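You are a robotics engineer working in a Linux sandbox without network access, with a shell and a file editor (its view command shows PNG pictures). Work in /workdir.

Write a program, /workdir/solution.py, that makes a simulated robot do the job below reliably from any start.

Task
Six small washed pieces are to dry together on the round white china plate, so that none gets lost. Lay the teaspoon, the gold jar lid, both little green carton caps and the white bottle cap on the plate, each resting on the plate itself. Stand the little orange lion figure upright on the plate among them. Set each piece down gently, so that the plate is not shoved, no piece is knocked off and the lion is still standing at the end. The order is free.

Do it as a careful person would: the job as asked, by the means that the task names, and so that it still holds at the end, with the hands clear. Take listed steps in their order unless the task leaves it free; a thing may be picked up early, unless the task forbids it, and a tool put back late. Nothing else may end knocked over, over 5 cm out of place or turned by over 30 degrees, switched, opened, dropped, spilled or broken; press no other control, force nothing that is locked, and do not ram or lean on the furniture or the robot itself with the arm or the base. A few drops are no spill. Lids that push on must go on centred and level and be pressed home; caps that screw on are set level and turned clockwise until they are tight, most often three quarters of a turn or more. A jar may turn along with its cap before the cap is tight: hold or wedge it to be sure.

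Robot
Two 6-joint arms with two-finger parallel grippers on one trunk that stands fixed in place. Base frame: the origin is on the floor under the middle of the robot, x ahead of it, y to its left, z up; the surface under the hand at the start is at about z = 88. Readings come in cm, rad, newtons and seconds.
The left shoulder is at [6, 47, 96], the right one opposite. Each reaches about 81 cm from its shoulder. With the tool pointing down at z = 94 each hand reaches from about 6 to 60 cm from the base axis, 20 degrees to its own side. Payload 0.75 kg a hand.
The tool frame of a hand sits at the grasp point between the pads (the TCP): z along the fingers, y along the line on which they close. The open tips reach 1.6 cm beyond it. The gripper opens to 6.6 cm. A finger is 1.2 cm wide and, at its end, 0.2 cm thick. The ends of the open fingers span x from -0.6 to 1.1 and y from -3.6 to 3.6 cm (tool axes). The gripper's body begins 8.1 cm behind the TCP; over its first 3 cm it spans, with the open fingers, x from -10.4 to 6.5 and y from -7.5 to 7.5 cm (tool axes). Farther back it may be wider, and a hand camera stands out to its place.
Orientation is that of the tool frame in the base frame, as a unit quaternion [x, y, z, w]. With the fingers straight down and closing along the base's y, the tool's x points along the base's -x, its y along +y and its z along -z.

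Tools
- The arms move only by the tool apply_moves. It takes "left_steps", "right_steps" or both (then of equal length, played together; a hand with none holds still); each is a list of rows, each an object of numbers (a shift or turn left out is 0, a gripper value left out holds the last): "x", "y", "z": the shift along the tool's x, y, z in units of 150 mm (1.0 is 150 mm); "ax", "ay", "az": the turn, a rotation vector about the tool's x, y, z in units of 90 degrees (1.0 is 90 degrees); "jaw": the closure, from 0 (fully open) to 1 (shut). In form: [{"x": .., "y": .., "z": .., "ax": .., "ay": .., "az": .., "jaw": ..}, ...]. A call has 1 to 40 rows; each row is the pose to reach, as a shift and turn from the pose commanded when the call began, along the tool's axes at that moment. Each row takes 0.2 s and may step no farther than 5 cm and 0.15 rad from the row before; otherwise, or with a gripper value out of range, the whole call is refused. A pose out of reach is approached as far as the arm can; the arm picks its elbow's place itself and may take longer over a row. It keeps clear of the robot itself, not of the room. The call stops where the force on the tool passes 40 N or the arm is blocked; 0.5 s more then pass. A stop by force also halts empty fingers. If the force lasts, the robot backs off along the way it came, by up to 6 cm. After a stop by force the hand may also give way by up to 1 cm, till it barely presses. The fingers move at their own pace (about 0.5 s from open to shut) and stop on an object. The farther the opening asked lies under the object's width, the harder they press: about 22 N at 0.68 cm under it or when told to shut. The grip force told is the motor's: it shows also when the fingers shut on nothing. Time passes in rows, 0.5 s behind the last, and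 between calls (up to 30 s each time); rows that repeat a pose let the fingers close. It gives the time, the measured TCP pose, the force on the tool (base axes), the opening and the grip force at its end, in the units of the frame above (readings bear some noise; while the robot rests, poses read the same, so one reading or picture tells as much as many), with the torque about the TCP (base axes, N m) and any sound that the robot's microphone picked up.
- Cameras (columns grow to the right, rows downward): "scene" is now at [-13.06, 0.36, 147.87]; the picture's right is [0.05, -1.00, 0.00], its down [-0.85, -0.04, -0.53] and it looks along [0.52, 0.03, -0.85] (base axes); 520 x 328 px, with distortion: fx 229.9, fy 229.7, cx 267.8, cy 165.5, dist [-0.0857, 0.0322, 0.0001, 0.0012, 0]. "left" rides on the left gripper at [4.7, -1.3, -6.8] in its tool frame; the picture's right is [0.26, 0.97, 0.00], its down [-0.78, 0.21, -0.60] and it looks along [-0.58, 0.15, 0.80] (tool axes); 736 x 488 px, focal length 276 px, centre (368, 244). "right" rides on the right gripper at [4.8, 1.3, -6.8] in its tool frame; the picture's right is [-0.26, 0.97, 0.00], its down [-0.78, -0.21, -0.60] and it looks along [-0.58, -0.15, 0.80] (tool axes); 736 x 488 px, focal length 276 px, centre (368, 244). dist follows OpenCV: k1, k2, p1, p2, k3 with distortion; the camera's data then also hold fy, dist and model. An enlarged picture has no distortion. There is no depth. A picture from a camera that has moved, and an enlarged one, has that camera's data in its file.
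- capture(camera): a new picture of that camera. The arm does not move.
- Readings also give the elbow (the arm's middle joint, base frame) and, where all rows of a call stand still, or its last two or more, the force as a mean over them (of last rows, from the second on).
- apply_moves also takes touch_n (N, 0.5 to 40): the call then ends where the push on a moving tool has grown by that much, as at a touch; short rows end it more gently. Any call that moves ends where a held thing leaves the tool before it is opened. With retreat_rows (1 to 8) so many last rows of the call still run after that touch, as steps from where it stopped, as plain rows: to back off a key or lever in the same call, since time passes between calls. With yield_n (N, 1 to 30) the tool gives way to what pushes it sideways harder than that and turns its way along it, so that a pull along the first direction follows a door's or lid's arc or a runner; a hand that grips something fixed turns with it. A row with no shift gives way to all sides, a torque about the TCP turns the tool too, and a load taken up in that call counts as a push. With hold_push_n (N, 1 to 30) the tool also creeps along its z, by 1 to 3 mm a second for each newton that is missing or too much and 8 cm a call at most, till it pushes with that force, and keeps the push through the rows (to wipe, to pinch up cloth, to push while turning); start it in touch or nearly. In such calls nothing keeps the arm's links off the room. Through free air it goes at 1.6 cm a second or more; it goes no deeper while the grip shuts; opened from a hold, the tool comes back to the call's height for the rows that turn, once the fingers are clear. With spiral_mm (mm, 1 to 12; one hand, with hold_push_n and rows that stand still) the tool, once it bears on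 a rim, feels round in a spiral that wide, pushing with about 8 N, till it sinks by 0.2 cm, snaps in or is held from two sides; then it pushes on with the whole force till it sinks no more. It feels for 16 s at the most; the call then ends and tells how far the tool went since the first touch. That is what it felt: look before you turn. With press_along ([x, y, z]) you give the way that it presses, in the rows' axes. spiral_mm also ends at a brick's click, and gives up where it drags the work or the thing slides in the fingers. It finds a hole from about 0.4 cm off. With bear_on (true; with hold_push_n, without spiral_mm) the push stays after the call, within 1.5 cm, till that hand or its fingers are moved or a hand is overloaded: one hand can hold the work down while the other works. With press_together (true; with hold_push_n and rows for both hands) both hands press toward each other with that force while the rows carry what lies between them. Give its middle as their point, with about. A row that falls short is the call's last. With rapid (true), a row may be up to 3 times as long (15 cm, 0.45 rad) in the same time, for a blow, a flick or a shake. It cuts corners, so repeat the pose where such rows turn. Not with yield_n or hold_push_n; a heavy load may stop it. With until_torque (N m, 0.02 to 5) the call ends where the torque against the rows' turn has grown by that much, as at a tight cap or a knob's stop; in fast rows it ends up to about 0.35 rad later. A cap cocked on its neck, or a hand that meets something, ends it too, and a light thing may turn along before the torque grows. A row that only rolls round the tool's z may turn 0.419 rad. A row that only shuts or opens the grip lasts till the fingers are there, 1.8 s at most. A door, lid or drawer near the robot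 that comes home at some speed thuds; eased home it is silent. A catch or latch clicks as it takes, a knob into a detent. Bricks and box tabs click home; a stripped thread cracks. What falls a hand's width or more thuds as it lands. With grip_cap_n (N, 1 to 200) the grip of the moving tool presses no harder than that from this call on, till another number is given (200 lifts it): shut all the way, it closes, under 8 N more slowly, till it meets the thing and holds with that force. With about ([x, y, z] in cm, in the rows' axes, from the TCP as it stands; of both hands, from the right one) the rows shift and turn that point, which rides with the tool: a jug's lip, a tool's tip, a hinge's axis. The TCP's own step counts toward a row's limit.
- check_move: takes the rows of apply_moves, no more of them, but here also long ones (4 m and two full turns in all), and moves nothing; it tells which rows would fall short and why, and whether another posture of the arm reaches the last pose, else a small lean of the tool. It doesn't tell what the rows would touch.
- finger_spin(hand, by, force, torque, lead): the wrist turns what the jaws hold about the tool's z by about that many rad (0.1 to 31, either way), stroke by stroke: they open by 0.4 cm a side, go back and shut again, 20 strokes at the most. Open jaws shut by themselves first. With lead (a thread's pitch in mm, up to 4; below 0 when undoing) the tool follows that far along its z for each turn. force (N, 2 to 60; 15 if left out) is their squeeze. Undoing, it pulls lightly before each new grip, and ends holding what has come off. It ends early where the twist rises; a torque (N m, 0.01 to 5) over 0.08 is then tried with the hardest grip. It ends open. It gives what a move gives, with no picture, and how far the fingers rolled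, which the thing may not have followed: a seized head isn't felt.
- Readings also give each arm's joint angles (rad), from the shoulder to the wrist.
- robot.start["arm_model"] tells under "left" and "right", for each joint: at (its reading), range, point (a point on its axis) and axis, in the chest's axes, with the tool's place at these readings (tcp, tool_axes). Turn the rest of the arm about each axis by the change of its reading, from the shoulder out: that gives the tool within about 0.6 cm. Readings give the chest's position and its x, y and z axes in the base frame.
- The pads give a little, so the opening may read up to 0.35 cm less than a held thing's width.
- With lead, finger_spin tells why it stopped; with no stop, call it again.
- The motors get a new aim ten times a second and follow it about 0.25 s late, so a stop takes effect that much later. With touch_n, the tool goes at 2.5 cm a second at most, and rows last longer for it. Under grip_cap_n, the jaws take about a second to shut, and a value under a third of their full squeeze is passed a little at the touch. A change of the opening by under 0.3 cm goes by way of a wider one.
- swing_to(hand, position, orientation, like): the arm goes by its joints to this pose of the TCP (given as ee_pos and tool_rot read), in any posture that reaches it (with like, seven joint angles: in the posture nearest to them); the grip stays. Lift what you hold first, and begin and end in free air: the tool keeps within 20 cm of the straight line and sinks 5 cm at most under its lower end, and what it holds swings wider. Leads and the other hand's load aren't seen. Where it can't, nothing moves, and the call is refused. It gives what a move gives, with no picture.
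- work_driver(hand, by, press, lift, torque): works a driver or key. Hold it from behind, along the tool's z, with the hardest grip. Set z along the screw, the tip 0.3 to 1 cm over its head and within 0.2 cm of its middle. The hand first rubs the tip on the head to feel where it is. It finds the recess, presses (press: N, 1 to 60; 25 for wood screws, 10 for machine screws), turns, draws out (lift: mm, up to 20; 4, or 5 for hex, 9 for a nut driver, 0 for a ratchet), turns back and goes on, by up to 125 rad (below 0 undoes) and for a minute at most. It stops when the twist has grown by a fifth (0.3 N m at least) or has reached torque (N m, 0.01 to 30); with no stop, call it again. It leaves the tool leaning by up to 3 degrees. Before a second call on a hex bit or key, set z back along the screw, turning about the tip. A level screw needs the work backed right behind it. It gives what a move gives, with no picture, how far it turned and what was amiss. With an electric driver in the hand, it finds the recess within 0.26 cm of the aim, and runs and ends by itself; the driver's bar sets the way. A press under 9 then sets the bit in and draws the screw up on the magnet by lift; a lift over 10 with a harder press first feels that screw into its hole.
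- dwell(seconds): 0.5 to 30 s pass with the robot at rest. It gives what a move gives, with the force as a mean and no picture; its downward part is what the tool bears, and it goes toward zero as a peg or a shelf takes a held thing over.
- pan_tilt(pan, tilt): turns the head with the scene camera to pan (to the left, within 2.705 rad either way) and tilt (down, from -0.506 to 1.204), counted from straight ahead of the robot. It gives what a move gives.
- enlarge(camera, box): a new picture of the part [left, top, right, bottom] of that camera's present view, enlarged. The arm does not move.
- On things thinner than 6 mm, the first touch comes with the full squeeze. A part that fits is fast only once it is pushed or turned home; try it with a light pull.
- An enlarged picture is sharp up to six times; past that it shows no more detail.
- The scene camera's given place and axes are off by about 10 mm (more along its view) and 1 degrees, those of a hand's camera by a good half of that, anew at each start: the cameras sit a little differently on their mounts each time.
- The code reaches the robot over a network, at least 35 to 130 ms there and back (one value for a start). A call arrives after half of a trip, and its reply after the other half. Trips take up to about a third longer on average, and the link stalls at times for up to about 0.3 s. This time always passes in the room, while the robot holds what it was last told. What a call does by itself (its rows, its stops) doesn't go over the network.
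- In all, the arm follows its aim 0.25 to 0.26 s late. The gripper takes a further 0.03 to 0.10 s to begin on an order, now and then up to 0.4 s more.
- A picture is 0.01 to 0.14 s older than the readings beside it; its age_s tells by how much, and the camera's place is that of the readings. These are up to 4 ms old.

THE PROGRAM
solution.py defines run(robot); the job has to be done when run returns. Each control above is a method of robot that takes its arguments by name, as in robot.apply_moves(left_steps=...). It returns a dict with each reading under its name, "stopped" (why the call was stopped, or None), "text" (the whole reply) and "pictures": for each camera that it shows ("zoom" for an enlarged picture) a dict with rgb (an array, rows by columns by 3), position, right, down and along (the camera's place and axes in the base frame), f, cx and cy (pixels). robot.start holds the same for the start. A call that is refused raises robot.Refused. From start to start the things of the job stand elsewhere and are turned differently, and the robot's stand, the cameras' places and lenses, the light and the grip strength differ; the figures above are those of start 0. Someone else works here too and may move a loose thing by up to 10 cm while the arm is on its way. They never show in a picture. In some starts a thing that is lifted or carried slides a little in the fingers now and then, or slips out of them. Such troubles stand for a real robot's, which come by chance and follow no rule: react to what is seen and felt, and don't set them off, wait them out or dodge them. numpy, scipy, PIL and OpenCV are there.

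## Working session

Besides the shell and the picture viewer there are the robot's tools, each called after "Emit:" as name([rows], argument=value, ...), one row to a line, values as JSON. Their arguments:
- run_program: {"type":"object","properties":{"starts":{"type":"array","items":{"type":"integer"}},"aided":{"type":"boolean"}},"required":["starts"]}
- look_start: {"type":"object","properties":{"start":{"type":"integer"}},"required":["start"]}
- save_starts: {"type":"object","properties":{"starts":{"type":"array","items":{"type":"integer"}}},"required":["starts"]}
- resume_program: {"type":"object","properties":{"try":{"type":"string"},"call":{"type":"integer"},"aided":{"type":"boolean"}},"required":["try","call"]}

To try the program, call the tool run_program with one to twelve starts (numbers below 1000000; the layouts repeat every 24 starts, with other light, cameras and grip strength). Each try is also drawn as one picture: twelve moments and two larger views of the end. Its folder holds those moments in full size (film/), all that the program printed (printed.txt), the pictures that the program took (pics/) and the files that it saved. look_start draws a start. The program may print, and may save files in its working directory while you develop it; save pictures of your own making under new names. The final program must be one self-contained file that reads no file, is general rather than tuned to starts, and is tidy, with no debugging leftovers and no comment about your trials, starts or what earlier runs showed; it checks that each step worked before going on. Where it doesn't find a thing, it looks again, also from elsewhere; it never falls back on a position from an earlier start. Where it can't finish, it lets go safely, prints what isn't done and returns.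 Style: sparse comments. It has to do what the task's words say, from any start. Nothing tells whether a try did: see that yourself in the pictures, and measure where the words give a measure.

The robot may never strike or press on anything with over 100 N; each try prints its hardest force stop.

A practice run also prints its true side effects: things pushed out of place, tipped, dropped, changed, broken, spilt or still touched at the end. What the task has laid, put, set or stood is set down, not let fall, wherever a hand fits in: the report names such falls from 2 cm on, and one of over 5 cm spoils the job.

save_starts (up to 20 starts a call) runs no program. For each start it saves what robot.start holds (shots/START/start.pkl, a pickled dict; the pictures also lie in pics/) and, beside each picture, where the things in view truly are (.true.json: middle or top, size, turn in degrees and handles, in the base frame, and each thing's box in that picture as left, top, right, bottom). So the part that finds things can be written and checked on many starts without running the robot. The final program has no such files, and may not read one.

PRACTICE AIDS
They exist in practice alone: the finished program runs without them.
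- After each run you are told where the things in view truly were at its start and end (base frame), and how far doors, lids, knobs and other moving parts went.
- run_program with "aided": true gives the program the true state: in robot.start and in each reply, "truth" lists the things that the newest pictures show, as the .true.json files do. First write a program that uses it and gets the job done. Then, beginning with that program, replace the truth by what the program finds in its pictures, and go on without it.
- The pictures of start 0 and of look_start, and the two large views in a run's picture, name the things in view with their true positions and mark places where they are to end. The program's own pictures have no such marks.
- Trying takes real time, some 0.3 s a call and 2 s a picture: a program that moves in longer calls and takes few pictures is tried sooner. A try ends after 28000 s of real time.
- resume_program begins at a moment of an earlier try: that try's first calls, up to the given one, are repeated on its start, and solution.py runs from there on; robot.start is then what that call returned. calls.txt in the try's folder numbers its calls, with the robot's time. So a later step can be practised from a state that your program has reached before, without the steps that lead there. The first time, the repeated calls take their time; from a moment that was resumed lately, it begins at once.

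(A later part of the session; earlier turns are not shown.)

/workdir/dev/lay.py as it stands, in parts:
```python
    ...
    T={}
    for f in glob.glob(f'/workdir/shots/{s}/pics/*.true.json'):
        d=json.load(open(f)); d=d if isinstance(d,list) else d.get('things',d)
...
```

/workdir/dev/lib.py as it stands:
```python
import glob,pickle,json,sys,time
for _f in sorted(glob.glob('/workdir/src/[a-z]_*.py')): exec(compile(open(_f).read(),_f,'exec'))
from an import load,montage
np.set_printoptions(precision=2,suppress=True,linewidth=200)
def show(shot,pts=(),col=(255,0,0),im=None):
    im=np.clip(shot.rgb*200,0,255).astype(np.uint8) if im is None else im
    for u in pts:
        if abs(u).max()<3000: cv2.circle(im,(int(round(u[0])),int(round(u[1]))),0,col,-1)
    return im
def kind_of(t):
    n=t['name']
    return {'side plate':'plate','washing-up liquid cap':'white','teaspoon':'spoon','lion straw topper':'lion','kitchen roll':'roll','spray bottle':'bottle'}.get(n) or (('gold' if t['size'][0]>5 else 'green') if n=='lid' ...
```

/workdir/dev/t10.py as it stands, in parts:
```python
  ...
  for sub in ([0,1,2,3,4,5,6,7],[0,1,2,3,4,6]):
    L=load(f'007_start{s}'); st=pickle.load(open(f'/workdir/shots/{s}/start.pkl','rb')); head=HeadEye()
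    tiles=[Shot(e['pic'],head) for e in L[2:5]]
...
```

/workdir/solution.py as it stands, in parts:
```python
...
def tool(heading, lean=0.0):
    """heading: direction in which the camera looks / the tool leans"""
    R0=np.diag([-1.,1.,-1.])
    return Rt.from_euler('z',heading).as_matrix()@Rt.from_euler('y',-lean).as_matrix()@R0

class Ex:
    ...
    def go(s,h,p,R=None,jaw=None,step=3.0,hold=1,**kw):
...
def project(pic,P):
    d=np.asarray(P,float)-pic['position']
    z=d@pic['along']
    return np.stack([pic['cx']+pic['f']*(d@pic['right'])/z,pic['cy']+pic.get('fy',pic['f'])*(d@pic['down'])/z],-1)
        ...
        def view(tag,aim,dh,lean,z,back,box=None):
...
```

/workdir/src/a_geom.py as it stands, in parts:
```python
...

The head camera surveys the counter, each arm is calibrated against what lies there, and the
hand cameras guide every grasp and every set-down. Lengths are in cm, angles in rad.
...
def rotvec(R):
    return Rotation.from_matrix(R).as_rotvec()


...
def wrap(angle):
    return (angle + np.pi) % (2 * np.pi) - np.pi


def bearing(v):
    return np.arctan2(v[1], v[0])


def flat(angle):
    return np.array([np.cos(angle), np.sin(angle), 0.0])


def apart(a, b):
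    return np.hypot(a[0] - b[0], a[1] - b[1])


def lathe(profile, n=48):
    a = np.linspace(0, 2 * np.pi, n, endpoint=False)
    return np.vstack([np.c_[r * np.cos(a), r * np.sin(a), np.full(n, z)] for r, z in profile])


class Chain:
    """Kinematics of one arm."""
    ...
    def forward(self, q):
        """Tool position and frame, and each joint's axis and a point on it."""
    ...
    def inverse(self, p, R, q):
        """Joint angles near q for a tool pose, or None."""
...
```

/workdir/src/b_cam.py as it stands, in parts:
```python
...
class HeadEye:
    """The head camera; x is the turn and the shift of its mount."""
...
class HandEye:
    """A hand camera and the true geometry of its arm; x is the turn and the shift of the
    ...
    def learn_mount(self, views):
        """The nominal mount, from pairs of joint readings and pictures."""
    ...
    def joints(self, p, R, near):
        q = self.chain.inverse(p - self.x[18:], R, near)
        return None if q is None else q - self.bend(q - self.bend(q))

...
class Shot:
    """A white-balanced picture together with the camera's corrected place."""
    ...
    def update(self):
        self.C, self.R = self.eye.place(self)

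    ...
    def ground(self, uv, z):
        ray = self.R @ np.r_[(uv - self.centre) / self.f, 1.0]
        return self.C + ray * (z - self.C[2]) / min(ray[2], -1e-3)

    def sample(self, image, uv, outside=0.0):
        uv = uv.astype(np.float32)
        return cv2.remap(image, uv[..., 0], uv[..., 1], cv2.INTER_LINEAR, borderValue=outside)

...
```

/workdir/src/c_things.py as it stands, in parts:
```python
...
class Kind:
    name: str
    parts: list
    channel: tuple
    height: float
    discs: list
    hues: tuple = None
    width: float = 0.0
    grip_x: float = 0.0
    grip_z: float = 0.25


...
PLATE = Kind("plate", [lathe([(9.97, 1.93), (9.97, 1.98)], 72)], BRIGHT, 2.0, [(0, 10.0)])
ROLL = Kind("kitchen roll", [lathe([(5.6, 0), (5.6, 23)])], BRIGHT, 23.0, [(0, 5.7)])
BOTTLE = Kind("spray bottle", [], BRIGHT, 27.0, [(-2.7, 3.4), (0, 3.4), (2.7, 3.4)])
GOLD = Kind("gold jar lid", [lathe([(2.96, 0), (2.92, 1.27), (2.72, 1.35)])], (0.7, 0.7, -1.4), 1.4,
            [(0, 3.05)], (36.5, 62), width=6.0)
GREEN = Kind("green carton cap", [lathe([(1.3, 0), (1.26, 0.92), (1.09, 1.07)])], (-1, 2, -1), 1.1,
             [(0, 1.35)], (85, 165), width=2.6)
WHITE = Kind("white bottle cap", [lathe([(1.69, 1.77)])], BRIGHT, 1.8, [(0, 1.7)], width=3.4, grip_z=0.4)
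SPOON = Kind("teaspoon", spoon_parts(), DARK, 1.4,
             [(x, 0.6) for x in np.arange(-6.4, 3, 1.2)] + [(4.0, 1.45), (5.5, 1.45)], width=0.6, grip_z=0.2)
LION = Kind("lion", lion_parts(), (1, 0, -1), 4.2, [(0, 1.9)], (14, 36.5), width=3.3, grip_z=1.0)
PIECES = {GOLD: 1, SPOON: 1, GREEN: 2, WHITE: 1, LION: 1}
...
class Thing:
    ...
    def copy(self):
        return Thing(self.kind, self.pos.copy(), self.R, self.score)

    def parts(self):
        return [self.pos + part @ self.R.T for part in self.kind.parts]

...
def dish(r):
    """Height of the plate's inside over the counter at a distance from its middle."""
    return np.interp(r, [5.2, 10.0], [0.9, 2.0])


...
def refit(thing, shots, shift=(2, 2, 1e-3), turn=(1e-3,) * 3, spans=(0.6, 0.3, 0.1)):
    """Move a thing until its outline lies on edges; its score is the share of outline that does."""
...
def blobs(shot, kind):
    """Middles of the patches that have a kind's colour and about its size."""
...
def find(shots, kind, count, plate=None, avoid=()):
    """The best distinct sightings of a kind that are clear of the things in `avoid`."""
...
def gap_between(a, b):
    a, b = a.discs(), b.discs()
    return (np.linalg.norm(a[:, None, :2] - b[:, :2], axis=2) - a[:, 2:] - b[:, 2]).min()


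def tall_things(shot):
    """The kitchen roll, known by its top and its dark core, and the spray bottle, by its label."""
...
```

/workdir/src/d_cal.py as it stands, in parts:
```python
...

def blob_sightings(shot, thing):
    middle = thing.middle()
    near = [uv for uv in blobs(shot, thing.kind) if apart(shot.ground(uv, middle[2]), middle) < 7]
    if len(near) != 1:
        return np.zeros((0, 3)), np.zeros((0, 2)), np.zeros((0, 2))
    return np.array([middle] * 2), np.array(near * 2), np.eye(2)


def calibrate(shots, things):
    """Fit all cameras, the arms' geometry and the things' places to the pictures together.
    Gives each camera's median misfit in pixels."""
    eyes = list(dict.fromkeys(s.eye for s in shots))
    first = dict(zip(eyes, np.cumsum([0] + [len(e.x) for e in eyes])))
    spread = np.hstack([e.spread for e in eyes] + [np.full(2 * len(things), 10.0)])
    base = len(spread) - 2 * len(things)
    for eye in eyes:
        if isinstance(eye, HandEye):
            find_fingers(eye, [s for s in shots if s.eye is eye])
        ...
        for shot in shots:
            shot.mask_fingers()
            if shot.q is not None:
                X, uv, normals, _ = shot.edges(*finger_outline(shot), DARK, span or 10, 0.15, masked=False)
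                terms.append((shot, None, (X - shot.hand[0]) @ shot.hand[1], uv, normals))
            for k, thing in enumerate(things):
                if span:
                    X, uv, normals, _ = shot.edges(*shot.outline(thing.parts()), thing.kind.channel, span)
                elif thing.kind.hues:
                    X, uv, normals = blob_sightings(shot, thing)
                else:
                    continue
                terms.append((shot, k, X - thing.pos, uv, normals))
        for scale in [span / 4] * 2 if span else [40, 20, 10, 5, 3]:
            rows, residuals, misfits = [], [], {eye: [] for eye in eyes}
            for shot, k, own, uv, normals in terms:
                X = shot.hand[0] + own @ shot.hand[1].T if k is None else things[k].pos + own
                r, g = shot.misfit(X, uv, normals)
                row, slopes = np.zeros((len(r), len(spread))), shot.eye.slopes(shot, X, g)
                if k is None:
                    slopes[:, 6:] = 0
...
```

```bash
cd /workdir; df -h . | tail -1; ls runs/007_start7 runs/007_start7/pics | head -24; du -sh runs/007_start7; cd src; python - <<'E'
s=open('d_cal.py').read()
s=s.replace('''    middle = thing.middle()
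    near = [uv for uv in blobs(shot, thing.kind) if apart(shot.ground(uv, middle[2]), middle) < 7]
''','''    middle, near = thing.middle(), []
    if shot.q is None:
        near = [shot.project(middle)]
    elif thing.kind.hues:
        near = [uv for uv in blobs(shot, thing.kind) if apart(shot.ground(uv, middle[2]), middle) < 7]
''').replace('''                elif thing.kind.hues:
                    X, uv, normals = blob_sightings(shot, thing)
                else:
                    continue
''','''                else:
                    X, uv, normals = rough_sighting(shot, thing)
''').replace('def blob_sightings','def rough_sighting')
open('d_cal.py','w').write(s)
s=open('c_things.py').read()
s=s.replace('''    grip_x: float = 0.0
    grip_z: float = 0.25
''','''    grip: tuple = (0.0, 0.0, 0.0)
    depth: float = 0.0
''').replace("width=6.0)","6.0, (0, 0, 0.85), 0.6)").replace("width=2.6)","2.6, (0, 0, 0.75), 0.5)").replace("width=3.4, grip_z=0.4)","None, 3.4, (0, 0, 1.1), 0.8)")
s=s.replace("width=0.6, grip_z=0.2)","None, 0.6, (-0.5, 0, 0.65), 0.45)").replace("width=3.3, grip_z=1.0)","3.4, (0, 0, 2.33), 1.3)")
open('c_things.py','w').write(s)
E
cat > e_arm.py <<'E'


class Trouble(Exception):
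    """A step did not work, and the counter has to be looked at anew."""


OPEN = 6.6
REACH = 57.3


class Arm:
    """One arm. A pose is x, y, z, heading and lean of the true tool. Each joint follows its
    order only outside a band of friction and sag, which is allowed for and learnt on the way."""

    def __init__(self, robot, side):
        self.robot, self.side = robot, side
        self.sign = 1 if side == "left" else -1
        self.chain = Chain(robot.start["arm_model"][side], np.array(robot.start["chest position"]))
        self.eye = HandEye(self.chain)
        self.home = np.array([25.0, 41.0 * self.sign, 113.0, -0.3 * self.sign, 0.0])
        self.learnt = np.zeros((2, 6))
        self.pose = self.order = self.held = None
        self.jaw, self.lost_track = 0.0, True
        self.read(robot.start)

    def read(self, reply):
        self.q = np.array(reply[self.side + "_joint angles"])[JOINTS]
        self.gap = reply[self.side + "_finger_gap"]

    def where(self):
        return self.eye.tool(self.q)

    def picture(self):
        return self.robot.capture(camera=self.side)["pictures"][self.side]

    def look(self):
        return self.eye.shot(self.picture(), self.q, self.gap)

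    def radial(self, p):
        return bearing(p[:2] - self.chain.shoulder[:2])

    def distance(self, p):
        return apart(p, self.chain.shoulder)

    def overreach(self, pose, reach=REACH):
        """How far the wrist would lie beyond its comfortable reach, and in which direction."""
        wrist = pose[:3] - 20 * tool(*pose[3:])[:, 2] - self.chain.shoulder
        return np.hypot(*wrist[:2]) - np.sqrt(reach ** 2 - wrist[2] ** 2), flat(bearing(wrist))

    def drawn_in(self, pose, reach=REACH):
        excess, direction = self.overreach(pose, reach)
        return np.r_[pose[:3] - max(excess, 0.0) * direction, pose[3:]]

    def can_take(self, pose):
        if self.overreach(pose)[0] > 1e-6:
            return False
        guess = np.array([-self.radial(pose), 0.2, 1.3, 0.0, 1.5, wrap(pose[3] - self.radial(pose))])
        q = self.eye.joints(pose[:3], tool(*pose[3:]), guess)
        return q is not None and bool(np.all((q > self.chain.range[:, 0] + 0.08) & (q < self.chain.range[:, 1] - 0.08)))

    def between(self, a, b, share):
        """A pose on the straight way from a to b, the wrist rolling evenly."""
        pose = a + share * (b - a)
        twists = [wrap(end[3] - self.radial(end)) for end in (a, b)]
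        pose[3] = self.radial(pose) + twists[0] + share * (twists[1] - twists[0])
        return pose

    def band(self, q):
        """Joint angle less order for each joint while it rises and while it falls."""
        reach = self.distance(self.chain.forward(q)[3][4])
        middle = np.array([0, 0.45 * reach, 6.5, 0, 0, 0]) / 1000
        half = np.array([4, 0.38 * reach, 8.5, 4, 5, 5]) / 1000
        rising, falling = np.array([middle - half, middle + half]) + self.learnt
        return rising, np.maximum(falling, rising)

    def send(self, orders, **options):
        orders, path = list(orders), [self.order]
        for order in orders:
            steps = 1
            (p0, R0), (p1, R1) = (self.chain.forward(o)[:2] for o in (path[-1], order))
            steps += int(max(np.linalg.norm(p1 - p0) / 4.6, np.linalg.norm(rotvec(R0.T @ R1)) / 0.14))
            path += list(np.linspace(path[-1], order, steps + 1)[1:])
        for k in range(1, len(path), 40):
            p0, R0 = self.chain.forward(self.order)[:2]
            rows = []
            for order in path[k:k + 40]:
                p, R = self.chain.forward(order)[:2]
                values = np.r_[R0.T @ (p - p0) / 15, rotvec(R0.T @ R) / (np.pi / 2), self.jaw]
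                rows.append(dict(zip(("x", "y", "z", "ax", "ay", "az", "jaw"), values.tolist())))
            reply = self.robot.apply_moves(**{self.side + "_steps": rows}, **options)
            self.read(reply)
            self.order = order
            if reply["stopped"]:
                self.order, self.lost_track = self.q, True
                self.pose[:3] = self.where()[0]
                raise Trouble(f"the {self.side} arm was stopped: {reply['stopped']}")

    def glide(self, *poses, pace=2.5):
        """Go through the poses, easing in and out of each. Gives what is left to go."""
        q, lag, orders = self.q, self.q - self.order, []
        start = np.r_[self.where()[0], self.pose[3:]]
        for pose in poses:
            turn = np.abs(self.between(start, pose, 1e-3) - self.between(start, pose, 0))[3:].sum() * 1e3
            n = 2 + int(1.5 * max(np.linalg.norm(pose[:3] - start[:3]) / pace, turn / 0.1))
            for t in np.arange(1, n + 1) / n:
                step = self.drawn_in(self.between(start, pose, t * t * (3 - 2 * t)), REACH + 1.0)
                target = self.eye.joints(step[:3], tool(*step[3:]), q)
                if target is None:
                    raise Trouble(f"the {self.side} arm can't go there")
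                rising, falling = self.band(target)
                lag = np.clip(lag - 8 * (target - q), rising, falling)
                q = target
                orders.append(q - lag)
            start = pose
        self.pose = np.array(poses[-1], float)
        self.send(orders + orders[-1:])
        self.learnt += np.array([lag == rising, lag == falling]) * np.clip(self.q - q, -0.01, 0.01)
        self.learnt = np.clip(self.learnt, -0.015, 0.015)
        dev('glide', self.side, self.pose[:3] - self.where()[0], (self.q - q) * 1000, self.learnt * 1000)  # dev
        return self.pose[:3] - self.where()[0]

    def settle(self, pose, across, other, tries=4):
        """Go to a pose, to within `across` along the fingers' closing line and `other` otherwise."""
        for _ in range(tries):
            error = np.abs(self.glide(pose, pace=1.5) @ tool(pose[3]))
            if np.all(error < [other, across, other]):
                break

    def sink(self, depth, step):
        """Lower the tool in small steps. Tells whether it came to rest on something first."""
        lag, R = self.q - self.order, tool(*self.pose[3:])
        start = self.where()[0]
        q, behind = self.q, [0.0]
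        for drop in np.arange(step, depth + step / 2, step):
            target = self.eye.joints(np.r_[self.pose[:2], start[2] - drop], R, q)
            if target is None:
                break
            rising, falling = self.band(target)
            lag, q = np.clip(lag - 8 * (target - q), np.minimum(rising, lag), np.maximum(falling, lag)), target
            self.send([q - lag] * 2)
            self.pose[2] = self.where()[0][2]
            behind.append(self.pose[2] - (start[2] - drop))
            dev('sink', self.side, drop, self.pose[2], behind[-1])  # dev
            if behind[-1] - min(behind) > 0.27:
                return True
        return False

    def relax(self):
        """Take the strain off the joints, so that the tool stays where it is."""
        self.send([self.q - np.mean(self.band(self.q), 0)])

    def set_gap(self, gap, **options):
        self.jaw = float(np.clip(1 - gap / OPEN, 0, 1))
        self.send([self.order] * 2, **options)

    def go_home(self):
        """Swing to the resting pose, which also makes the order known again."""
        p, R = self.home[:3], tool(*self.home[3:])
        self.read(self.robot.swing_to(hand=self.side, position=p.tolist(),
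                                      orientation=Rotation.from_matrix(R).as_quat().tolist()))
        self.order, self.pose, self.lost_track = self.chain.inverse(p, R, self.q), self.home.copy(), False
E
cat > f_plan.py <<'E'


LEANS = (0.0, 0.15, 0.3, 0.4, 0.5, 0.58, 0.65)
TWISTS = np.arange(-1.8, 1.81, 0.3)
TRAVEL = COUNTER + 7.0


def box(x, y, z, n):
    return np.array(list(itertools.product(*(np.linspace(*span, k) for span, k in zip((x, y, z), n)))))


PALM = np.vstack([box((-3.3, 3.3), (-7.5, 7.5), (-10, -7.5), (3, 9, 2)),
                  box((4.4, 6.6), (-2.6, 2.6), (-9.2, -6.6), (3, 5, 2)),
                  box((-10.5, -4), (-2.3, 2.3), (-13.5, -9.7), (4, 3, 2)),
                  box((-3.2, 3.2), (-3.2, 3.2), (-24, -12), (2, 2, 4))])


def hand_points(gap):
    """Points on the outside of the gripper, in the tool frame."""
    fingers = [box((-0.5 - 0.3 * back, 0.7 + 0.3 * back), (gap / 2, gap / 2 + 0.25 + 0.42 * back),
                   (1.6 - back,) * 2, (3, 2, 1)) for back in (0, 0.6, 1.2, 2, 3, 4, 5, 6, 7.5)]
    return np.vstack(fingers + [f * [1, -1, 1] for f in fingers] + [PALM])


def columns(things):
    """Things as upright cylinders: x, y, radius and top."""
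    rows = [np.c_[t.discs(), np.full(len(t.kind.discs), t.middle()[2] + t.kind.height / 2)] for t in things]
    return np.vstack(rows + [np.zeros((1, 4))])


def clearance(points, poses, obstacles):
    X = np.vstack([pose[:3] + points @ tool(*pose[3:]).T for pose in poses])
    beside = np.hypot(X[:, :1] - obstacles[:, 0], X[:, 1:2] - obstacles[:, 1]) - obstacles[:, 2]
    over = X[:, 2:] - obstacles[:, 3]
    tall = obstacles[:, 3] > TRAVEL
    return (np.maximum(beside, over) - 0.7 * tall).min()


def tip_height(pose):
    return pose[2] - 1.6 * np.cos(pose[4]) - 0.7 * np.sin(pose[4]) if pose[4] > 0 else \
        pose[2] - 1.6 * np.cos(pose[4]) + 0.4 * np.sin(pose[4])


def raised(pose, rise):
    return pose + [0, 0, rise, 0, 0]


def at_height(pose, tips):
    return raised(pose, tips - tip_height(pose))


def grasp_pose(thing, heading, lean, floor):
    kind = thing.kind
    p = thing.pos + thing.R @ kind.grip - tool(heading, lean) @ [0.15, 0, 1.6 - kind.depth]
    pose = np.r_[p, heading, lean]
    return at_height(pose, max(tip_height(pose), floor + 0.25))


def best_grasp(arm, thing, headings, lean, gap, obstacles):
    """The cost and heading of the easiest clear pose with the fingers round a thing."""
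    points, options = hand_points(gap), []
    for heading in headings:
        pose = grasp_pose(thing, heading, lean, thing.pos[2])
        if arm.overreach(raised(pose, 1.0))[0] < 0:
            room = clearance(points, [pose, arm.drawn_in(raised(pose, 4))], obstacles)
            if room > 0.1:
                twist = wrap(heading - arm.radial(pose))
                options.append((0.3 * twist ** 2 + 2 * max(0.0, 1.2 - room) ** 2, heading, pose))
    return next(((cost, heading) for cost, heading, pose in sorted(options, key=lambda o: o[0])
                 if arm.can_take(pose)), None)


@dataclass
class Plan:
    cost: float
    arm: Arm
    piece: Thing
    goal: Thing
    heading: float
    lean: float
    gap: float


def around(arm, thing):
    return arm.radial(thing.pos) + TWISTS


def plan_transfer(arm, piece, goal, others):
    """How one arm can take a piece to its goal, with the same lean at both ends; or None."""
    width, plans = piece.kind.width, []
    obstacles = [columns(t for t in others if t.kind is not PLATE or apart(t.pos, end.pos) > 9.5)
                 for end in (piece, goal)]
    if piece.kind is SPOON:
        choices = [([piece.yaw() + flip], [goal.yaw() + flip]) for flip in (0, np.pi)]
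    else:
        choices = [(around(arm, piece), around(arm, goal))]
    for slack in (2.0, 1.0):
        gap = min(OPEN, width + slack)
        for lean, (taking, putting) in itertools.product(LEANS, choices):
            put = best_grasp(arm, goal, putting, lean, min(OPEN, width + 1.0), obstacles[1])
            take = put and best_grasp(arm, piece, taking, lean, gap, obstacles[0])
            if take:
                plans.append(Plan(take[0] + put[0] + 2 * lean + 2 - slack, arm, piece, goal, take[1], lean, gap))
        if plans:
            break
    return min(plans, key=lambda plan: plan.cost, default=None)


def route(arm, start, end, points, obstacles):
    """The cost and the poses of the shortest clear way, straight or by one corner."""
    way = end[:3] - start[:3]
    aside = np.r_[flat(bearing(way) + np.pi / 2), 0, 0]
    ways = [[end]] + [[arm.drawn_in(arm.between(start, end, share) + offset * aside), end]
                      for offset in (4, -4, 8, -8, 13, -13) for share in (0.5, 0.15, 0.85)]
    best = None
    for poses in ways:
        legs = list(zip([start] + poses, poses))
        length = sum(np.linalg.norm(b[:3] - a[:3]) for a, b in legs)
        if best and length > best[0] or min(arm.distance(p) for p in poses) < 18:
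            continue
        room = clearance(points, [arm.between(a, b, t) for a, b in legs
                                  for t in np.linspace(0, 1, 3 + int(apart(a, b) / 1.5))], obstacles)
        cost = length + 40 * max(0.0, 1.2 - room) + 1000 * (room < 0)
        if best is None or cost < best[0]:
            best = cost, poses
    return best


def arrange(plate, placed, waiting, arms):
    """Goals on the plate for the waiting pieces: apart from each other, near the middle, the lion
    on the flat, and each within easy reach of the arm that goes with it."""
    fixed = np.vstack([t.discs() for t in placed] + [np.zeros((0, 3))]) - np.r_[plate.pos[:2], 0]
    owner = np.repeat(np.arange(len(waiting)), [len(t.kind.discs) for t in waiting])
    along, radius = np.vstack([t.kind.discs for t in waiting]).T
    group = np.r_[owner, np.full(len(fixed), -1)]
    i, j = np.nonzero(np.triu(group[:, None] != group))
    radii = np.r_[radius, fixed[:, 2]]
    shoulders = np.array([arm.chain.shoulder[:2] for arm in arms]) - plate.pos[:2]
    lion, spoon = (np.array([t.kind is kind for t in waiting]) for kind in (LION, SPOON))
    facing = np.array([arm.radial(plate.pos) + np.pi * (np.cos(t.yaw() - arm.radial(t.pos)) < 0)
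                       for t, arm in zip(waiting, arms)])

    def strain(x):
        xy, yaw = x[:-1].reshape(-1, 2), x[-1]
        centres = xy[owner] + along[:, None] * flat(yaw)[:2]
        every = np.vstack([centres, fixed[:, :2]])
        gaps = np.linalg.norm(every[i] - every[j], axis=1) - radii[i] - radii[j]
        outer = np.linalg.norm(centres, axis=1) + radius
        reach = np.linalg.norm(xy - shoulders, axis=1)
        far = np.clip((reach - 55) / 8, 0.3, 1.5)
        return np.maximum(0, np.r_[1.5 * (1.5 - gaps), 4 * (0.9 - gaps), 0.3 * (outer - 5.5) / (1 + spoon[owner]),
                                   4 * (outer - 8.8), 2 * lion * (np.linalg.norm(xy, axis=1) - 2.6),
                                   0.06 * (reach - 55), 0.7 * (reach - 64.5),
                                   1.2 * spoon * far * np.abs(wrap(yaw - facing))])

    rng = np.random.default_rng(0)
    tries = [least_squares(strain, np.r_[rng.uniform(-5, 5, 2 * len(waiting)), facing[spoon].sum() + rng.normal(0, 0.5)],
                           max_nfev=25, ftol=1e-3) for _ in range(24)]
    x = min(tries, key=lambda r: r.cost).x
    goals = [Thing(t.kind, plate.pos + np.r_[xy, 0], rot(x[-1] * UP)) for t, xy in zip(waiting, x[:-1].reshape(-1, 2))]
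    for goal in goals:
        goal.pos[2] = touching_height(goal, plate)
    return goals


def touching_height(thing, plate):
    """The height of a thing's foot when its lowest point meets the plate or the counter."""
    X = np.vstack(thing.parts() if thing.kind is not WHITE else [thing.pos + lathe([(1.7, 0)]) @ thing.R.T])
    r = np.hypot(*(X[:, :2] - plate.pos[:2]).T)
    return thing.pos[2] + (COUNTER + np.where(r < 10, dish(r), 0) - X[:, 2]).max()
E
cat > g_job.py <<'E'


class Job:
    def __init__(self, robot):
        self.robot = robot
        self.head = HeadEye()
        self.arms = [Arm(robot, side) for side in ("left", "right")]
        self.plate, self.tall, self.pieces, self.tiles = None, [], [], []

    def things(self, but=None):
        return [t for t in [self.plate] + self.tall + self.pieces if t is not None and t is not but]

    def aim_head(self, pan, tilt):
        self.robot.pan_tilt(pan=pan, tilt=tilt)
        self.view = Shot(self.robot.capture(camera="scene")["pictures"]["scene"], self.head)

    def zoom(self, x, y, top):
        uv = self.view.project(box(x, y, (COUNTER, top), (2, 2, 2)))
        middle = (uv.min(0) + uv.max(0)) / 2
        half = (np.ptp(uv, axis=0) / self.view.size).max() * self.view.size / 2
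        frame = np.r_[np.maximum(middle - half, 0), np.minimum(middle + half, self.view.size)]
        return Shot(self.robot.enlarge(camera="scene", box=frame.tolist())["pictures"]["zoom"], self.head)

    def head_tiles(self):
        return [self.zoom((21, 70), (y - 20, y + 20), COUNTER + 2) for y in (28, 0, -27)]

    def recognise(self, shots):
        self.plate = next(iter(find(shots, PLATE, 1)), None)
        self.pieces = []
        for kind, count in PIECES.items():
            self.pieces += find(shots, kind, count, self.plate, self.tall)
        return self.plate is not None and len(self.pieces) == sum(PIECES.values())

    def survey(self):
        self.tall = tall_things(self.zoom((24, 70), (-38, 42), COUNTER + 27))
        self.tiles = self.head_tiles()
        self.recognise(self.tiles)
        dev('survey', self)  # dev

    def calibration_views(self, arm):
        near = min((t for t in self.pieces + [self.plate] if t.kind in (GREEN, WHITE, GOLD, PLATE)),
                   key=lambda t: abs(arm.distance(t.pos) - 42))
        middle = (near.pos + self.plate.pos) / 2
        views = []
        for aim, twist, lean, z, back in ((near.pos, 0, 0, 107, 2), (middle, 0.9, 0, 104, 3), (middle, -0.9, 0, 104, 3),
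                                          (middle, -1.1, 0.5, 102, 9), (self.plate.pos, 0, 0.55, 99, 6),
                                          (middle, 1.1, 0.5, 102, 9), (near.pos, 0, 0, 99, 0)):
            heading = arm.radial(aim) + twist * arm.sign
            pose = arm.drawn_in(np.r_[(aim - back * flat(heading))[:2], z, heading, lean], REACH - 2)
            while clearance(hand_points(OPEN), [pose], columns(self.tall)) < 4:
                pose[0] -= 1
            self.travel(arm, pose, hand_points(OPEN), self.tall)
            views.append((arm.q, arm.picture()))
        self.park(arm)
        arm.eye.learn_mount(views)
        return [arm.eye.shot(picture, q, OPEN) for q, picture in views]

    def calibrate(self):
        before = [t for t in self.pieces + [self.plate] if t.kind in (GREEN, WHITE, GOLD, PLATE)]
        shots = [shot for arm in self.arms for shot in self.calibration_views(arm)]
        self.survey()
        still = [t for t in before if any(u.kind is t.kind and apart(u.pos, t.pos) < 0.4 for u in self.things())]
        misfit = calibrate(shots + self.tiles, still)
        dev('calibrated', self, list(misfit.values()), len(still))  # dev
        self.view.update()
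        self.recognise(self.tiles)

    def travel(self, arm, pose, points, things):
        cost, poses = route(arm, arm.pose, pose, points, columns(things))
        if cost > 1000:
            raise Trouble(f"no clear way for the {arm.side} arm")
        arm.glide(*poses)

    def park(self, arm):
        if tip_height(arm.pose) < TRAVEL - 0.5:
            arm.glide(arm.drawn_in(at_height(arm.pose, TRAVEL)), pace=1.5)
        arm.glide(*route(arm, arm.pose, arm.home, hand_points(OPEN), columns(self.tall))[1])
        if arm.lost_track:
            arm.go_home()

    def on_plate(self, piece):
        discs = piece.discs()
        return (np.hypot(*(discs[:, :2] - self.plate.pos[:2]).T) + discs[:, 2]).max() < 9.9

    def done(self, piece):
        return self.on_plate(piece)

    def likely_arm(self, piece):
        slack = 1.5 if piece.kind in (SPOON, LION) else 4.5
        efforts = [max(arm.distance(piece.pos), arm.distance(self.plate.pos) - slack) for arm in self.arms]
        if min(efforts) > 67:
            efforts = [arm.distance(self.plate.pos) for arm in self.arms]
        return self.arms[int(np.argmin(efforts))]

    def goal_for(self, piece, arm):
        placed = [t for t in self.pieces if t is not piece and self.done(t)]
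        waiting = [piece] + [t for t in self.pieces if t is not piece and t not in placed]
        return arrange(self.plate, placed, waiting, [arm] + [self.likely_arm(t) for t in waiting[1:]])[0]

    def bare(self, thing):
        """Whether there is plain, free counter under and around a thing."""
        X = np.vstack([np.r_[x, y, COUNTER] + lathe([(0.5 * r, 0), (r + 1.5, 0), (r + 3, 0)], 10)
                       for x, y, r in thing.discs()])
        return all(gap_between(thing, t) > 3 for t in self.things()) and any(
            shot.sample(shot.rgb, shot.project(X)[None]).min() > 0.4 for shot in self.tiles)

    def plan_relay(self, piece):
        """A move to a spot on the counter from which the arm nearer to the plate can go on."""
        second = min(self.arms, key=lambda arm: arm.distance(self.plate.pos))
        yaws = np.arange(8) * np.pi / 4 if piece.kind is SPOON else [0.0]
        spots = [Thing(piece.kind, np.array([x, y, COUNTER], float), rot(yaw * UP))
                 for x in range(28, 56, 3) for y in range(-24, 28, 3) for yaw in yaws]
        for first in sorted(self.arms, key=lambda arm: arm is second):
            spots.sort(key=lambda s: max(first.distance(s.pos), second.distance(s.pos), 54)
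                       + 0.1 * apart(s.pos, piece.pos) + 4 * abs(np.sin(s.yaw() - second.radial(s.pos))))
            for spot in itertools.islice(filter(self.bare, spots), 12):
                plan = plan_transfer(first, piece, spot, self.things(but=piece))
                if plan:
                    return plan
        return None

    def next_plan(self):
        for piece in (t for t in self.pieces if not self.done(t)):
            for arm in sorted(self.arms, key=lambda arm: arm is not self.likely_arm(piece)):
                if arm.distance(piece.pos) < 70:
                    plan = plan_transfer(arm, piece, self.goal_for(piece, arm), self.things(but=piece))
                    if plan:
                        return plan
            plan = self.plan_relay(piece)
            if plan:
                return plan
        return None

    def sight(self, arm, piece, spans):
        turn = (1e-3, 1e-3, 0.15 if piece.kind in (SPOON, LION) else 1e-3)
        seen = refit(piece, [arm.look()], turn=turn, spans=spans)
        dev('sight', piece, seen)  # dev
        if seen.score < 0.45:
            raise Trouble(f"the {piece.kind.name} is not where it was")
        return seen

    def pick(self, plan):
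        arm, piece, kind = plan.arm, plan.piece, plan.piece.kind
        floor = piece.pos[2]

        def aim():
            turned = wrap(piece.yaw() - plan.piece.yaw()) if kind is SPOON else 0.0
            return grasp_pose(piece, plan.heading + turned, plan.lean, floor)

        arm.jaw = 1 - plan.gap / OPEN
        self.travel(arm, arm.drawn_in(at_height(aim(), TRAVEL + 0.5)), hand_points(plan.gap), self.things())
        piece = self.sight(arm, piece, (0.9, 0.5, 0.25, 0.1))
        margin = min(0.25, (plan.gap - kind.width) / 6)
        for _ in range(3):
            arm.settle(arm.drawn_in(at_height(aim(), floor + kind.height + 0.7), REACH + 0.8), margin, 0.35)
            piece = self.sight(arm, piece, (0.4, 0.2, 0.1))
            if abs((aim()[:3] - arm.where()[0]) @ tool(aim()[3])[:, 1]) < 1.5 * margin:
                break
        arm.glide(raised(aim(), 0.35), pace=0.8)
        arm.sink(arm.where()[0][2] - aim()[2], max(0.1, arm.where()[0][2] - aim()[2]))
        dev('grasp', aim()[:3] - arm.where()[0], aim())  # dev
        if arm.where()[0][2] > aim()[2] + 0.45:
            raise Trouble(f"the fingers don't get round the {kind.name}")
        arm.set_gap(0, grip_cap_n=25)
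        dev('gap', arm.gap)  # dev
        p, R = arm.where()
        arm.held = Thing(kind, R.T @ (piece.pos - p) * [1, 0, 1], R.T @ piece.R)
        self.check_grip(arm)

    def check_grip(self, arm):
        kind = arm.held.kind
        if not 0.6 * kind.width - 0.3 < arm.gap < kind.width + 0.7:
            arm.held = None
            raise Trouble(f"the {kind.name} is not in the fingers")

    def carried(self, arm, pose=None):
        p, R = arm.where() if pose is None else (pose[:3], tool(*pose[3:]))
        return Thing(arm.held.kind, p + R @ arm.held.pos, R @ arm.held.R)

    def see_load(self, arm, shot):
        """Measure how the piece lies in the fingers."""
        p, R = shot.hand
        load = Thing(arm.held.kind, p + R @ arm.held.pos, R @ arm.held.R)
        turn = (0.15, 0.15, 0.15 if load.kind in (SPOON, LION) else 1e-3)
        seen = refit(load, [shot], (0.4, 0.4, 0.4), turn, (0.8, 0.4, 0.2, 0.1))
        dev('load', load, seen)  # dev
        if seen.score > 0.6:
            arm.held = Thing(load.kind, R.T @ (seen.pos - p), R.T @ seen.R)

    def placing_pose(self, arm, goal):
        """The clearest pose that has the held piece level and just touching at its goal."""
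        up, kind = arm.held.R[:, 2], goal.kind
        lean = float(np.clip(np.arctan2(-up[0], -up[2]), -0.3, 0.8))
        headings = around(arm, goal)
        if kind is SPOON:
            headings = [goal.yaw() - bearing(tool(0, lean) @ arm.held.R[:, 0]) + turn for turn in (0, -0.1, 0.1)]
        obstacles = columns(t for t in self.things() if t.kind is not PLATE)
        points, options = hand_points(min(OPEN, kind.width + 1.0)), []
        for heading in headings:
            R = tool(heading, lean)
            piece = Thing(kind, goal.pos.copy(), R @ arm.held.R)
            piece.pos[2] = touching_height(piece, self.plate)
            pose = np.r_[piece.pos - R @ arm.held.pos, heading, lean]
            room = clearance(points, [pose, arm.drawn_in(raised(pose, 4))], obstacles)
            cost = (0.3 * wrap(heading - arm.radial(pose)) ** 2 + 2 * max(0.0, 1.2 - room) ** 2
                    + 20 * max(0.0, 0.1 - room) + 2 * max(0.0, arm.overreach(raised(pose, 1.0))[0]))
            options.append((cost + 0.3 * (kind is SPOON) * abs(heading - headings[0]), arm.drawn_in(pose, REACH + 0.7)))
        return min(options, key=lambda o: o[0])[1]

    def carry(self, arm, pose):
        """Take the held piece to above a pose, as low as the things on the way allow."""
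        held = arm.held
        body = np.vstack([held.pos + (lathe([(r, 0), (0, 0)], 10) + [x, 0, 0]) @ held.R.T for x, r in held.kind.discs])
        points, ways = np.vstack([hand_points(arm.gap), body]), []
        for height in (3.4, 4.4):
            start, end = (arm.drawn_in(raised(p, COUNTER + height - self.carried(arm, p).pos[2]), REACH + 0.5)
                          for p in (arm.pose, pose))
            cost, poses = route(arm, start, end, points, columns(self.things()))
            ways.append((cost + 3 * height, [start] + poses))
        poses = min(ways, key=lambda way: way[0])[1]
        arm.glide(poses[0], pace=1.0)
        self.check_grip(arm)
        arm.glide(*poses[1:], pace=2.0)
        self.check_grip(arm)

    def put(self, arm, goal):
        self.carry(arm, self.placing_pose(arm, goal))
        shot = arm.look()
        self.see_load(arm, shot)
        plate = refit(self.plate, [shot])
        dev('plate', self.plate, plate)  # dev
        pose = self.placing_pose(arm, goal)
        arm.settle(raised(pose, 1.5), 0.2, 0.4, 2)
        arm.glide(raised(pose, 0.5), pace=0.6)
        touched = arm.sink(arm.where()[0][2] - pose[2] + 0.7, 0.17)
        dev('put', touched, pose[:3] - arm.where()[0], self.carried(arm), self.plate)  # dev
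        self.let_go(arm)

    def let_go(self, arm):
        arm.relax()
        arm.set_gap(arm.gap + 1.3)
        arm.held = None

    def transfer(self, plan):
        dev('plan', plan)  # dev
        arm = plan.arm
        try:
            self.pick(plan)
            self.pieces.remove(plan.piece)
            self.put(arm, plan.goal)
        except Trouble as trouble:
            print(trouble)
            self.let_go(arm)
        self.park(arm)

    def run(self):
        for arm in self.arms:
            arm.go_home()
        self.aim_head(0.0, 0.8)
        self.survey()
        self.calibrate()
        for _ in range(12):
            plan = self.next_plan()
            if plan is None:
                break
            self.transfer(plan)
            self.survey()


def run(robot):
    Job(robot).run()
E
cd ../dev; cat > tail.py <<'E'


import pickle, time, traceback
_LOG, _OUT = [], []
np.set_printoptions(precision=2, suppress=True, linewidth=250)
def _fmt(v):
    if isinstance(v, Thing):
        return '<%s %.2f,%.2f,%.2f yaw%.0f tilt%.0f s%.2f>' % (v.kind.name.split()[0][:5], *v.pos, np.degrees(v.yaw()), np.degrees(np.arccos(min(1, v.R[2, 2]))), v.score)
    if isinstance(v, Job): return ' '.join(_fmt(t) for t in v.things())
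    if isinstance(v, Plan): return '%s %s -> %s twist %.2f lean %.2f gap %.1f cost %.2f' % (v.arm.side, _fmt(v.piece), _fmt(v.goal), wrap(v.heading - v.arm.radial(v.piece.pos)), v.lean, v.gap, v.cost)
    if isinstance(v, (float, np.floating)): return '%.2f' % v
    if isinstance(v, (list, tuple)): return '[' + ' '.join(map(_fmt, v)) + ']'
    return str(v).replace('\n', '')
def dev(*a):
    _OUT.append('%3d ' % len(_LOG) + ' '.join(map(_fmt, a)))
class _Rec:
    def __init__(s, robot):
        s.robot, s.start, s.Refused = robot, robot.start, robot.Refused
    def __getattr__(s, name):
        def call(**kw):
            r = getattr(s.robot, name)(**kw)
            d = dict(r); d['pictures'] = {k: dict(v, rgb=cv2.imencode('.png', v['rgb'])[1]) for k, v in (r.get('pictures') or {}).items()}
            _LOG.append((name, kw, d))
            return r
        return call
_run = run
def run(robot):
    t0 = time.process_time()
    try:
        _run(_Rec(robot))
    except Exception:
        print(traceback.format_exc()[-900:])
    print('calls', len(_LOG), 'cpu %.0f' % (time.process_time() - t0))
    pickle.dump((dict(robot.start), _LOG), open('log.pkl', 'wb'))
    open('dev.txt', 'w').write('\n'.join(_OUT) + '\n')
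E
cat > build.py <<'E'
import glob,sys,re
s=''.join(open(f).read() for f in sorted(glob.glob('/workdir/src/[a-z]_*.py')))
if 'final' in sys.argv: s=''.join(l for l in s.splitlines(True) if not l.rstrip().endswith('# dev'))
else:
    for f in sys.argv[1:]: s+=open(f).read()
    s+=open('/workdir/dev/tail.py').read()
compile(s,'solution.py','exec'); open('/workdir/solution.py','w').write(s); print(len(s.splitlines()),'lines')
E
python build.py
cat > t11.py <<'E'
from lib import *
exec(open('tail.py').read())
class R: pass
for s in (0,3,10,11,13,17,22,23):
    r=R(); r.start=pickle.load(open(f'/workdir/shots/{s}/start.pkl','rb')); j=Job(r); T={}
    for f in glob.glob(f'/workdir/shots/{s}/pics/*.true.json'):
        d=json.load(open(f)); d=d if isinstance(d,list) else d.get('things',d)
        for t in d: T[(t['name'],round(t['centre'][1]))]=t
    K=dict(plate=PLATE,gold=GOLD,spoon=SPOON,green=GREEN,white=WHITE,lion=LION,roll=ROLL,bottle=BOTTLE)
    A=[Thing(K[k],np.r_[t['centre'][:2],88.],rot(UP*np.radians(t['yaw']))) for k in K for t in T.values() if kind_of(t)==k]
    j.plate=A[0]; j.tall=[t for t in A if t.kind in(ROLL,BOTTLE)]; j.pieces=[t for t in A if t.kind in PIECES]
    j.bare=lambda th: all(gap_between(th,t)>3 for t in j.things()) and th.discs()[:,0].min()>29
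    print(s,_fmt(j.plate))
    for _ in range(12):
        t0=time.time(); p=j.next_plan()
        if p is None: break
        print('  %.1fs %s %s r%.1f,%.1f twist %.1f lean %.2f cost %.2f'%(time.time()-t0,p.arm.side,p.piece.kind.name[:5],*(p.goal.pos-j.plate.pos)[:2],wrap(p.heading-p.arm.radial(p.piece.pos)),p.lean,p.cost)); j.pieces[j.pieces.index(p.piece)]=p.goal
    print('  left:',[t.kind.name for t in j.pieces if not j.done(t)],'mingap %.2f'%min(gap_between(a,b) for a,b in itertools.combinations(j.pieces,2)))
E
python t11.py
```

```text
/dev/vda        252G  1.9G   80G   3% /
runs/007_start7:
calls.txt
film
film.png
log.pkl
pics
printed.txt
solution.py

runs/007_start7/pics:
000_left.json
000_left.png
000_right.json
000_right.png
000_scene.json
000_scene.png
004_scene.json
004_scene.png
005_zoom.json
005_zoom.png
006_zoom.json
006_zoom.png
007_zoom.json
007_zoom.png
56M	runs/007_start7
1236 lines
0 <plate 42.00,-6.00,88.00 yaw-171 tilt0 s0.00>
  0.6s right gold  r-0.6,-5.4 twist 0.3 lean 0.00 cost 0.03
  0.5s right teasp r-2.5,1.8 twist -1.3 lean 0.00 cost 0.50
  0.4s left green r3.9,4.7 twist 0.0 lean 0.40 cost 0.88
  0.3s right green r4.6,-2.7 twist 0.0 lean 0.15 cost 0.30
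  0.2s left white r-5.8,3.5 twist 0.0 lean 0.30 cost 0.64
  0.1s left lion r1.4,0.7 twist 0.0 lean 0.65 cost 2.53
  left: [] mingap 1.41
3 <plate 48.60,8.60,88.00 yaw67 tilt0 s0.00>
  0.6s right gold  r-4.8,-3.1 twist 0.0 lean 0.50 cost 1.00
  1.0s right teasp r-14.6,-8.6 twist -2.1 lean 0.00 cost 2.26
  0.5s left teasp r2.3,2.9 twist 0.2 lean 0.15 cost 0.33
  0.4s left green r-1.1,1.7 twist 0.0 lean 0.30 cost 1.34
  0.3s right green r-0.2,-6.7 twist 0.0 lean 0.58 cost 2.15
  0.4s left white r-5.3,3.1 twist 0.0 lean 0.00 cost 0.10
  0.2s left lion r1.5,-2.2 twist 0.6 lean 0.30 cost 1.72
  left: [] mingap 1.42
10 <plate 54.70,2.20,88.00 yaw95 tilt0 s0.00>
  0.5s right gold  r-3.9,-4.2 twist 0.0 lean 0.50 cost 1.00
  0.6s right teasp r-20.7,-2.2 twist -2.1 lean 0.00 cost 2.30
  0.4s left teasp r2.3,4.4 twist 0.2 lean 0.50 cost 1.03
  0.3s left green r3.7,6.8 twist 0.0 lean 0.65 cost 3.79
  0.3s right green r0.9,-7.4 twist 0.0 lean 0.65 cost 2.82
  0.2s left white r-5.6,1.8 twist 0.0 lean 0.30 cost 0.60
  0.2s left lion r-0.6,1.5 twist 0.0 lean 0.50 cost 2.89
  left: [] mingap 0.84
11 <plate 54.60,10.00,88.00 yaw-66 tilt0 s0.00>
  0.6s right gold  r-23.6,-10.0 twist 0.0 lean 0.15 cost 0.30
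  0.5s left gold  r1.0,-4.5 twist 0.0 lean 0.50 cost 1.00
  0.5s right teasp r-20.6,-10.0 twist -1.3 lean 0.00 cost 1.51
  0.4s left teasp r-0.1,5.0 twist 0.2 lean 0.30 cost 0.73
  0.4s left green r-6.3,1.1 twist 0.0 lean 0.15 cost 0.41
  0.3s left green r-4.5,-2.7 twist 0.0 lean 0.58 cost 1.35
  0.2s left white r4.6,0.5 twist 0.0 lean 0.58 cost 2.68
  0.2s left lion r-1.6,1.2 twist 0.0 lean 0.30 cost 1.61
  left: [] mingap 1.33
13 <plate 53.50,2.70,88.00 yaw-169 tilt0 s0.00>
  0.5s right gold  r-4.2,-3.9 twist 0.0 lean 0.40 cost 0.80
  0.4s right teasp r1.9,-2.7 twist -0.4 lean 0.65 cost 3.03
  0.3s left green r-4.2,4.6 twist -0.6 lean 0.30 cost 0.71
  0.3s right green r-7.1,1.1 twist 0.0 lean 0.65 cost 2.83
  0.2s left white r1.9,5.7 twist 0.0 lean 0.40 cost 0.80
  0.2s left lion r-0.8,1.4 twist 0.0 lean 0.58 cost 2.48
  left: [] mingap 1.03
17 <plate 49.50,-6.00,88.00 yaw-4 tilt0 s0.00>
  0.6s right gold  r-1.7,-4.6 twist 0.0 lean 0.15 cost 0.30
  0.5s right teasp r-4.7,1.6 twist 0.9 lean 0.15 cost 0.62
  0.4s left green r1.3,6.0 twist 0.0 lean 0.50 cost 1.80
  0.3s right green r4.2,2.4 twist 0.0 lean 0.58 cost 1.27
  0.2s right white r4.0,-2.1 twist 0.0 lean 0.50 cost 1.55
  0.1s left lion r-0.6,1.8 twist 0.0 lean 0.65 cost 2.38
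  left: [] mingap 1.20
22 <plate 44.80,-4.40,88.00 yaw-177 tilt0 s0.00>
  0.7s right gold  r-4.8,-0.6 twist 0.3 lean 0.00 cost 0.03
  1.2s right teasp r-1.8,-19.6 twist -1.7 lean 0.00 cost 0.89
  0.4s right teasp r1.6,-2.9 twist 0.2 lean 0.15 cost 0.34
  0.4s left green r1.0,6.2 twist 0.0 lean 0.30 cost 0.60
  0.3s right green r3.3,-5.7 twist 0.0 lean 0.40 cost 1.49
  0.2s left white r-3.4,5.3 twist 0.0 lean 0.50 cost 1.92
  0.1s left lion r1.1,1.6 twist 0.3 lean 0.65 cost 4.06
  left: [] mingap 1.38
23 <plate 47.00,5.50,88.00 yaw-172 tilt0 s0.00>
  0.6s right gold  r-3.3,-1.6 twist 0.0 lean 0.40 cost 0.80
  0.5s right teasp r2.1,-3.6 twist -1.2 lean 0.50 cost 2.22
  0.4s left green r-3.1,4.2 twist 0.0 lean 0.00 cost 0.11
  0.2s right green r-7.0,2.7 twist 0.0 lean 0.65 cost 2.62
  0.2s left white r0.5,6.9 twist 0.0 lean 0.00 cost 0.14
  0.2s left lion r1.7,2.1 twist 0.6 lean 0.58 cost 2.31
  left: [] mingap 1.27
```

Emit:
run_program(starts=[7,9], aided=true)

```text
start 7: the program ran to its end; ended at 428 s after 223 calls; force stops 0; side effects: none; picture: runs/008_start7/film.png
truly, at the start (base frame, cm): teaspoon middle [33.9, -30.6, 88.7], turned 20.0 degrees; side plate middle [49.9, 0.7, 89.0], turned 14.0 degrees; lid middle [50.0, -22.0, 88.7], turned -90.0 degrees; lid middle [39.0, 16.0, 88.5], turned -90.0 degrees; lid middle [40.0, -20.0, 88.5], turned -90.0 degrees; washing-up liquid cap middle [30.0, 12.0, 88.9], turned -90.0 degrees; lion straw topper middle [38.6, 22.3, 90.0], turned 29.0 degrees; top linen unit drawer middle [42.1, 4.1, 77.2], slid to 0.0 (shut 0.0, open 38.5); spray bottle trigger middle [65.0, -18.3, 110.5], turned to -0.0 degrees (shut 0.0, open 20.0); spray bottle middle [65.0, -22.0, 101.5], turned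 -90.0 degrees; kitchen roll middle [65.0, 26.0, 99.5], turned -90.0 degrees; heater power button middle [45.4, -31.3, 144.0], slid to -0.0 (shut 0.0, open 0.4)
truly, at the end (base frame, cm): teaspoon middle [51.9, -2.5, 89.6], turned 40.0 degrees; side plate middle [49.9, 0.7, 89.0], turned 14.0 degrees; lid middle [46.7, -0.5, 89.3], turned -71.0 degrees; lid middle [45.7, 5.1, 89.4], turned -76.0 degrees; lid middle [44.7, -4.5, 89.6], turned -77.0 degrees; washing-up liquid cap middle [30.0, 12.0, 88.9], turned -90.0 degrees; lion straw topper middle [38.6, 22.3, 90.0], turned 29.0 degrees; heater temperature dial middle [44.8, -46.5, 143.0], turned to 0.0 degrees (shut -45.0, open 45.0); kitchen roll middle [65.0, 26.0, 99.5], turned -90.0 degrees
truly, parts that move: top linen unit drawer slides from 0 (shut) to 385 (open) mm: 0 at the start, 0 to 0 on the way, 0 at the end; spray bottle trigger turns from 0 (shut) to 20 (open) degrees: -0 at the start, -0 to -0 on the way, -0 at the end; heater power button slides from 0 (shut) to 4 (open) mm: -0 at the start, -0 to -0 on the way, -0 at the end; heater temperature dial turns from -45 (shut) to 45 (open) degrees: 0 at the start, 0 to 0 on the way, 0 at the end; second linen unit drawer slides from 0 (shut) to 385 (open) mm: 0 at the start, 0 to 0 on the way, 0 at the end; pure water lever turns from 0 (shut) to 80 (open) degrees: 0 at the start, 0 to 0 on the way, 0 at the end; filtered water lever turns from 0 (shut) to 80 (open) degrees: 0 at the start, 0 to 0 on the way, 0 at the end
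the white bottle cap is not where it was
the white bottle cap is not where it was
the white bottle cap is not where it was
the white bottle cap is not where it was
the white bottle cap is not where it was
the white bottle cap is not where it was
the white bottle cap is not where it was
the white bottle cap is not where it was
calls 223 cpu 83

start 9: the program ran to its end; ended at 285 s after 168 calls; force stops 0; side effects: none; picture: runs/008_start9/film.png
truly, at the start (base frame, cm): teaspoon middle [38.7, -20.8, 88.7], turned 158.0 degrees; side plate middle [40.7, 5.2, 89.0], turned 99.0 degrees; lid middle [50.0, -12.0, 88.7], turned -90.0 degrees; lid middle [39.0, 26.0, 88.5], turned -90.0 degrees; lid middle [40.0, -10.0, 88.5], turned -90.0 degrees; washing-up liquid cap middle [30.0, 22.0, 88.9], turned -90.0 degrees; lion straw topper middle [37.3, 34.7, 90.0], turned -29.0 degrees; kitchen roll middle [65.0, 36.0, 99.5], turned -90.0 degrees; top linen unit drawer middle [42.1, 14.1, 77.2], slid to 0.0 (shut 0.0, open 38.5); spray bottle trigger middle [65.0, -8.3, 110.5], turned to -0.0 degrees (shut 0.0, open 20.0); spray bottle middle [65.0, -12.0, 101.5], turned -90.0 degrees
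truly, at the end (base frame, cm): teaspoon middle [34.7, -3.0, 89.8], turned 143.0 degrees; side plate middle [37.2, 1.1, 89.0], turned 101.0 degrees; lid middle [39.4, -0.2, 89.3], turned -75.0 degrees; lid middle [39.0, 26.0, 88.5], turned -90.0 degrees; lid middle [40.0, -10.0, 88.5], turned -90.0 degrees; washing-up liquid cap middle [30.0, 22.0, 88.9], turned -90.0 degrees; lion straw topper middle [37.3, 34.7, 90.0], turned -29.0 degrees; kitchen roll middle [65.0, 36.0, 99.5], turned -90.0 degrees; pure water lever middle [64.0, -42.8, 93.0], turned to 0.0 degrees (shut 0.0, open 80.0); pink hand towel middle [26.5, -58.5, 72.3], its own corners [[24.6, -48.9, 59.8], [25.4, -68.4, 59.8], [27.6, -67.9, 65.1], [27.7, -48.6, 65.2]], 8% lying open
truly, parts that move: top linen unit drawer slides from 0 (shut) to 385 (open) mm: 0 at the start, 0 to 0 on the way, 0 at the end; spray bottle trigger turns from 0 (shut) to 20 (open) degrees: -0 at the start, -0 to -0 on the way, -0 at the end; filtered water lever turns from 0 (shut) to 80 (open) degrees: 0 at the start, 0 to 0 on the way, 0 at the end; tap spout turns from -35 (shut) to 75 (open) degrees: 0 at the start, 0 to 0 on the way, 0 at the end; pure water lever turns from 0 (shut) to 80 (open) degrees: 0 at the start, 0 to 0 on the way, 0 at the end; second linen unit drawer slides from 0 (shut) to 385 (open) mm: 0 at the start, 0 to 0 on the way, 0 at the end
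no clear way for the left arm
no clear way for the left arm
no clear way for the left arm
no clear way for the left arm
no clear way for the left arm
no clear way for the left arm
no clear way for the left arm
no clear way for the left arm
no clear way for the left arm
no clear way for the left arm
calls 168 cpu 86
```

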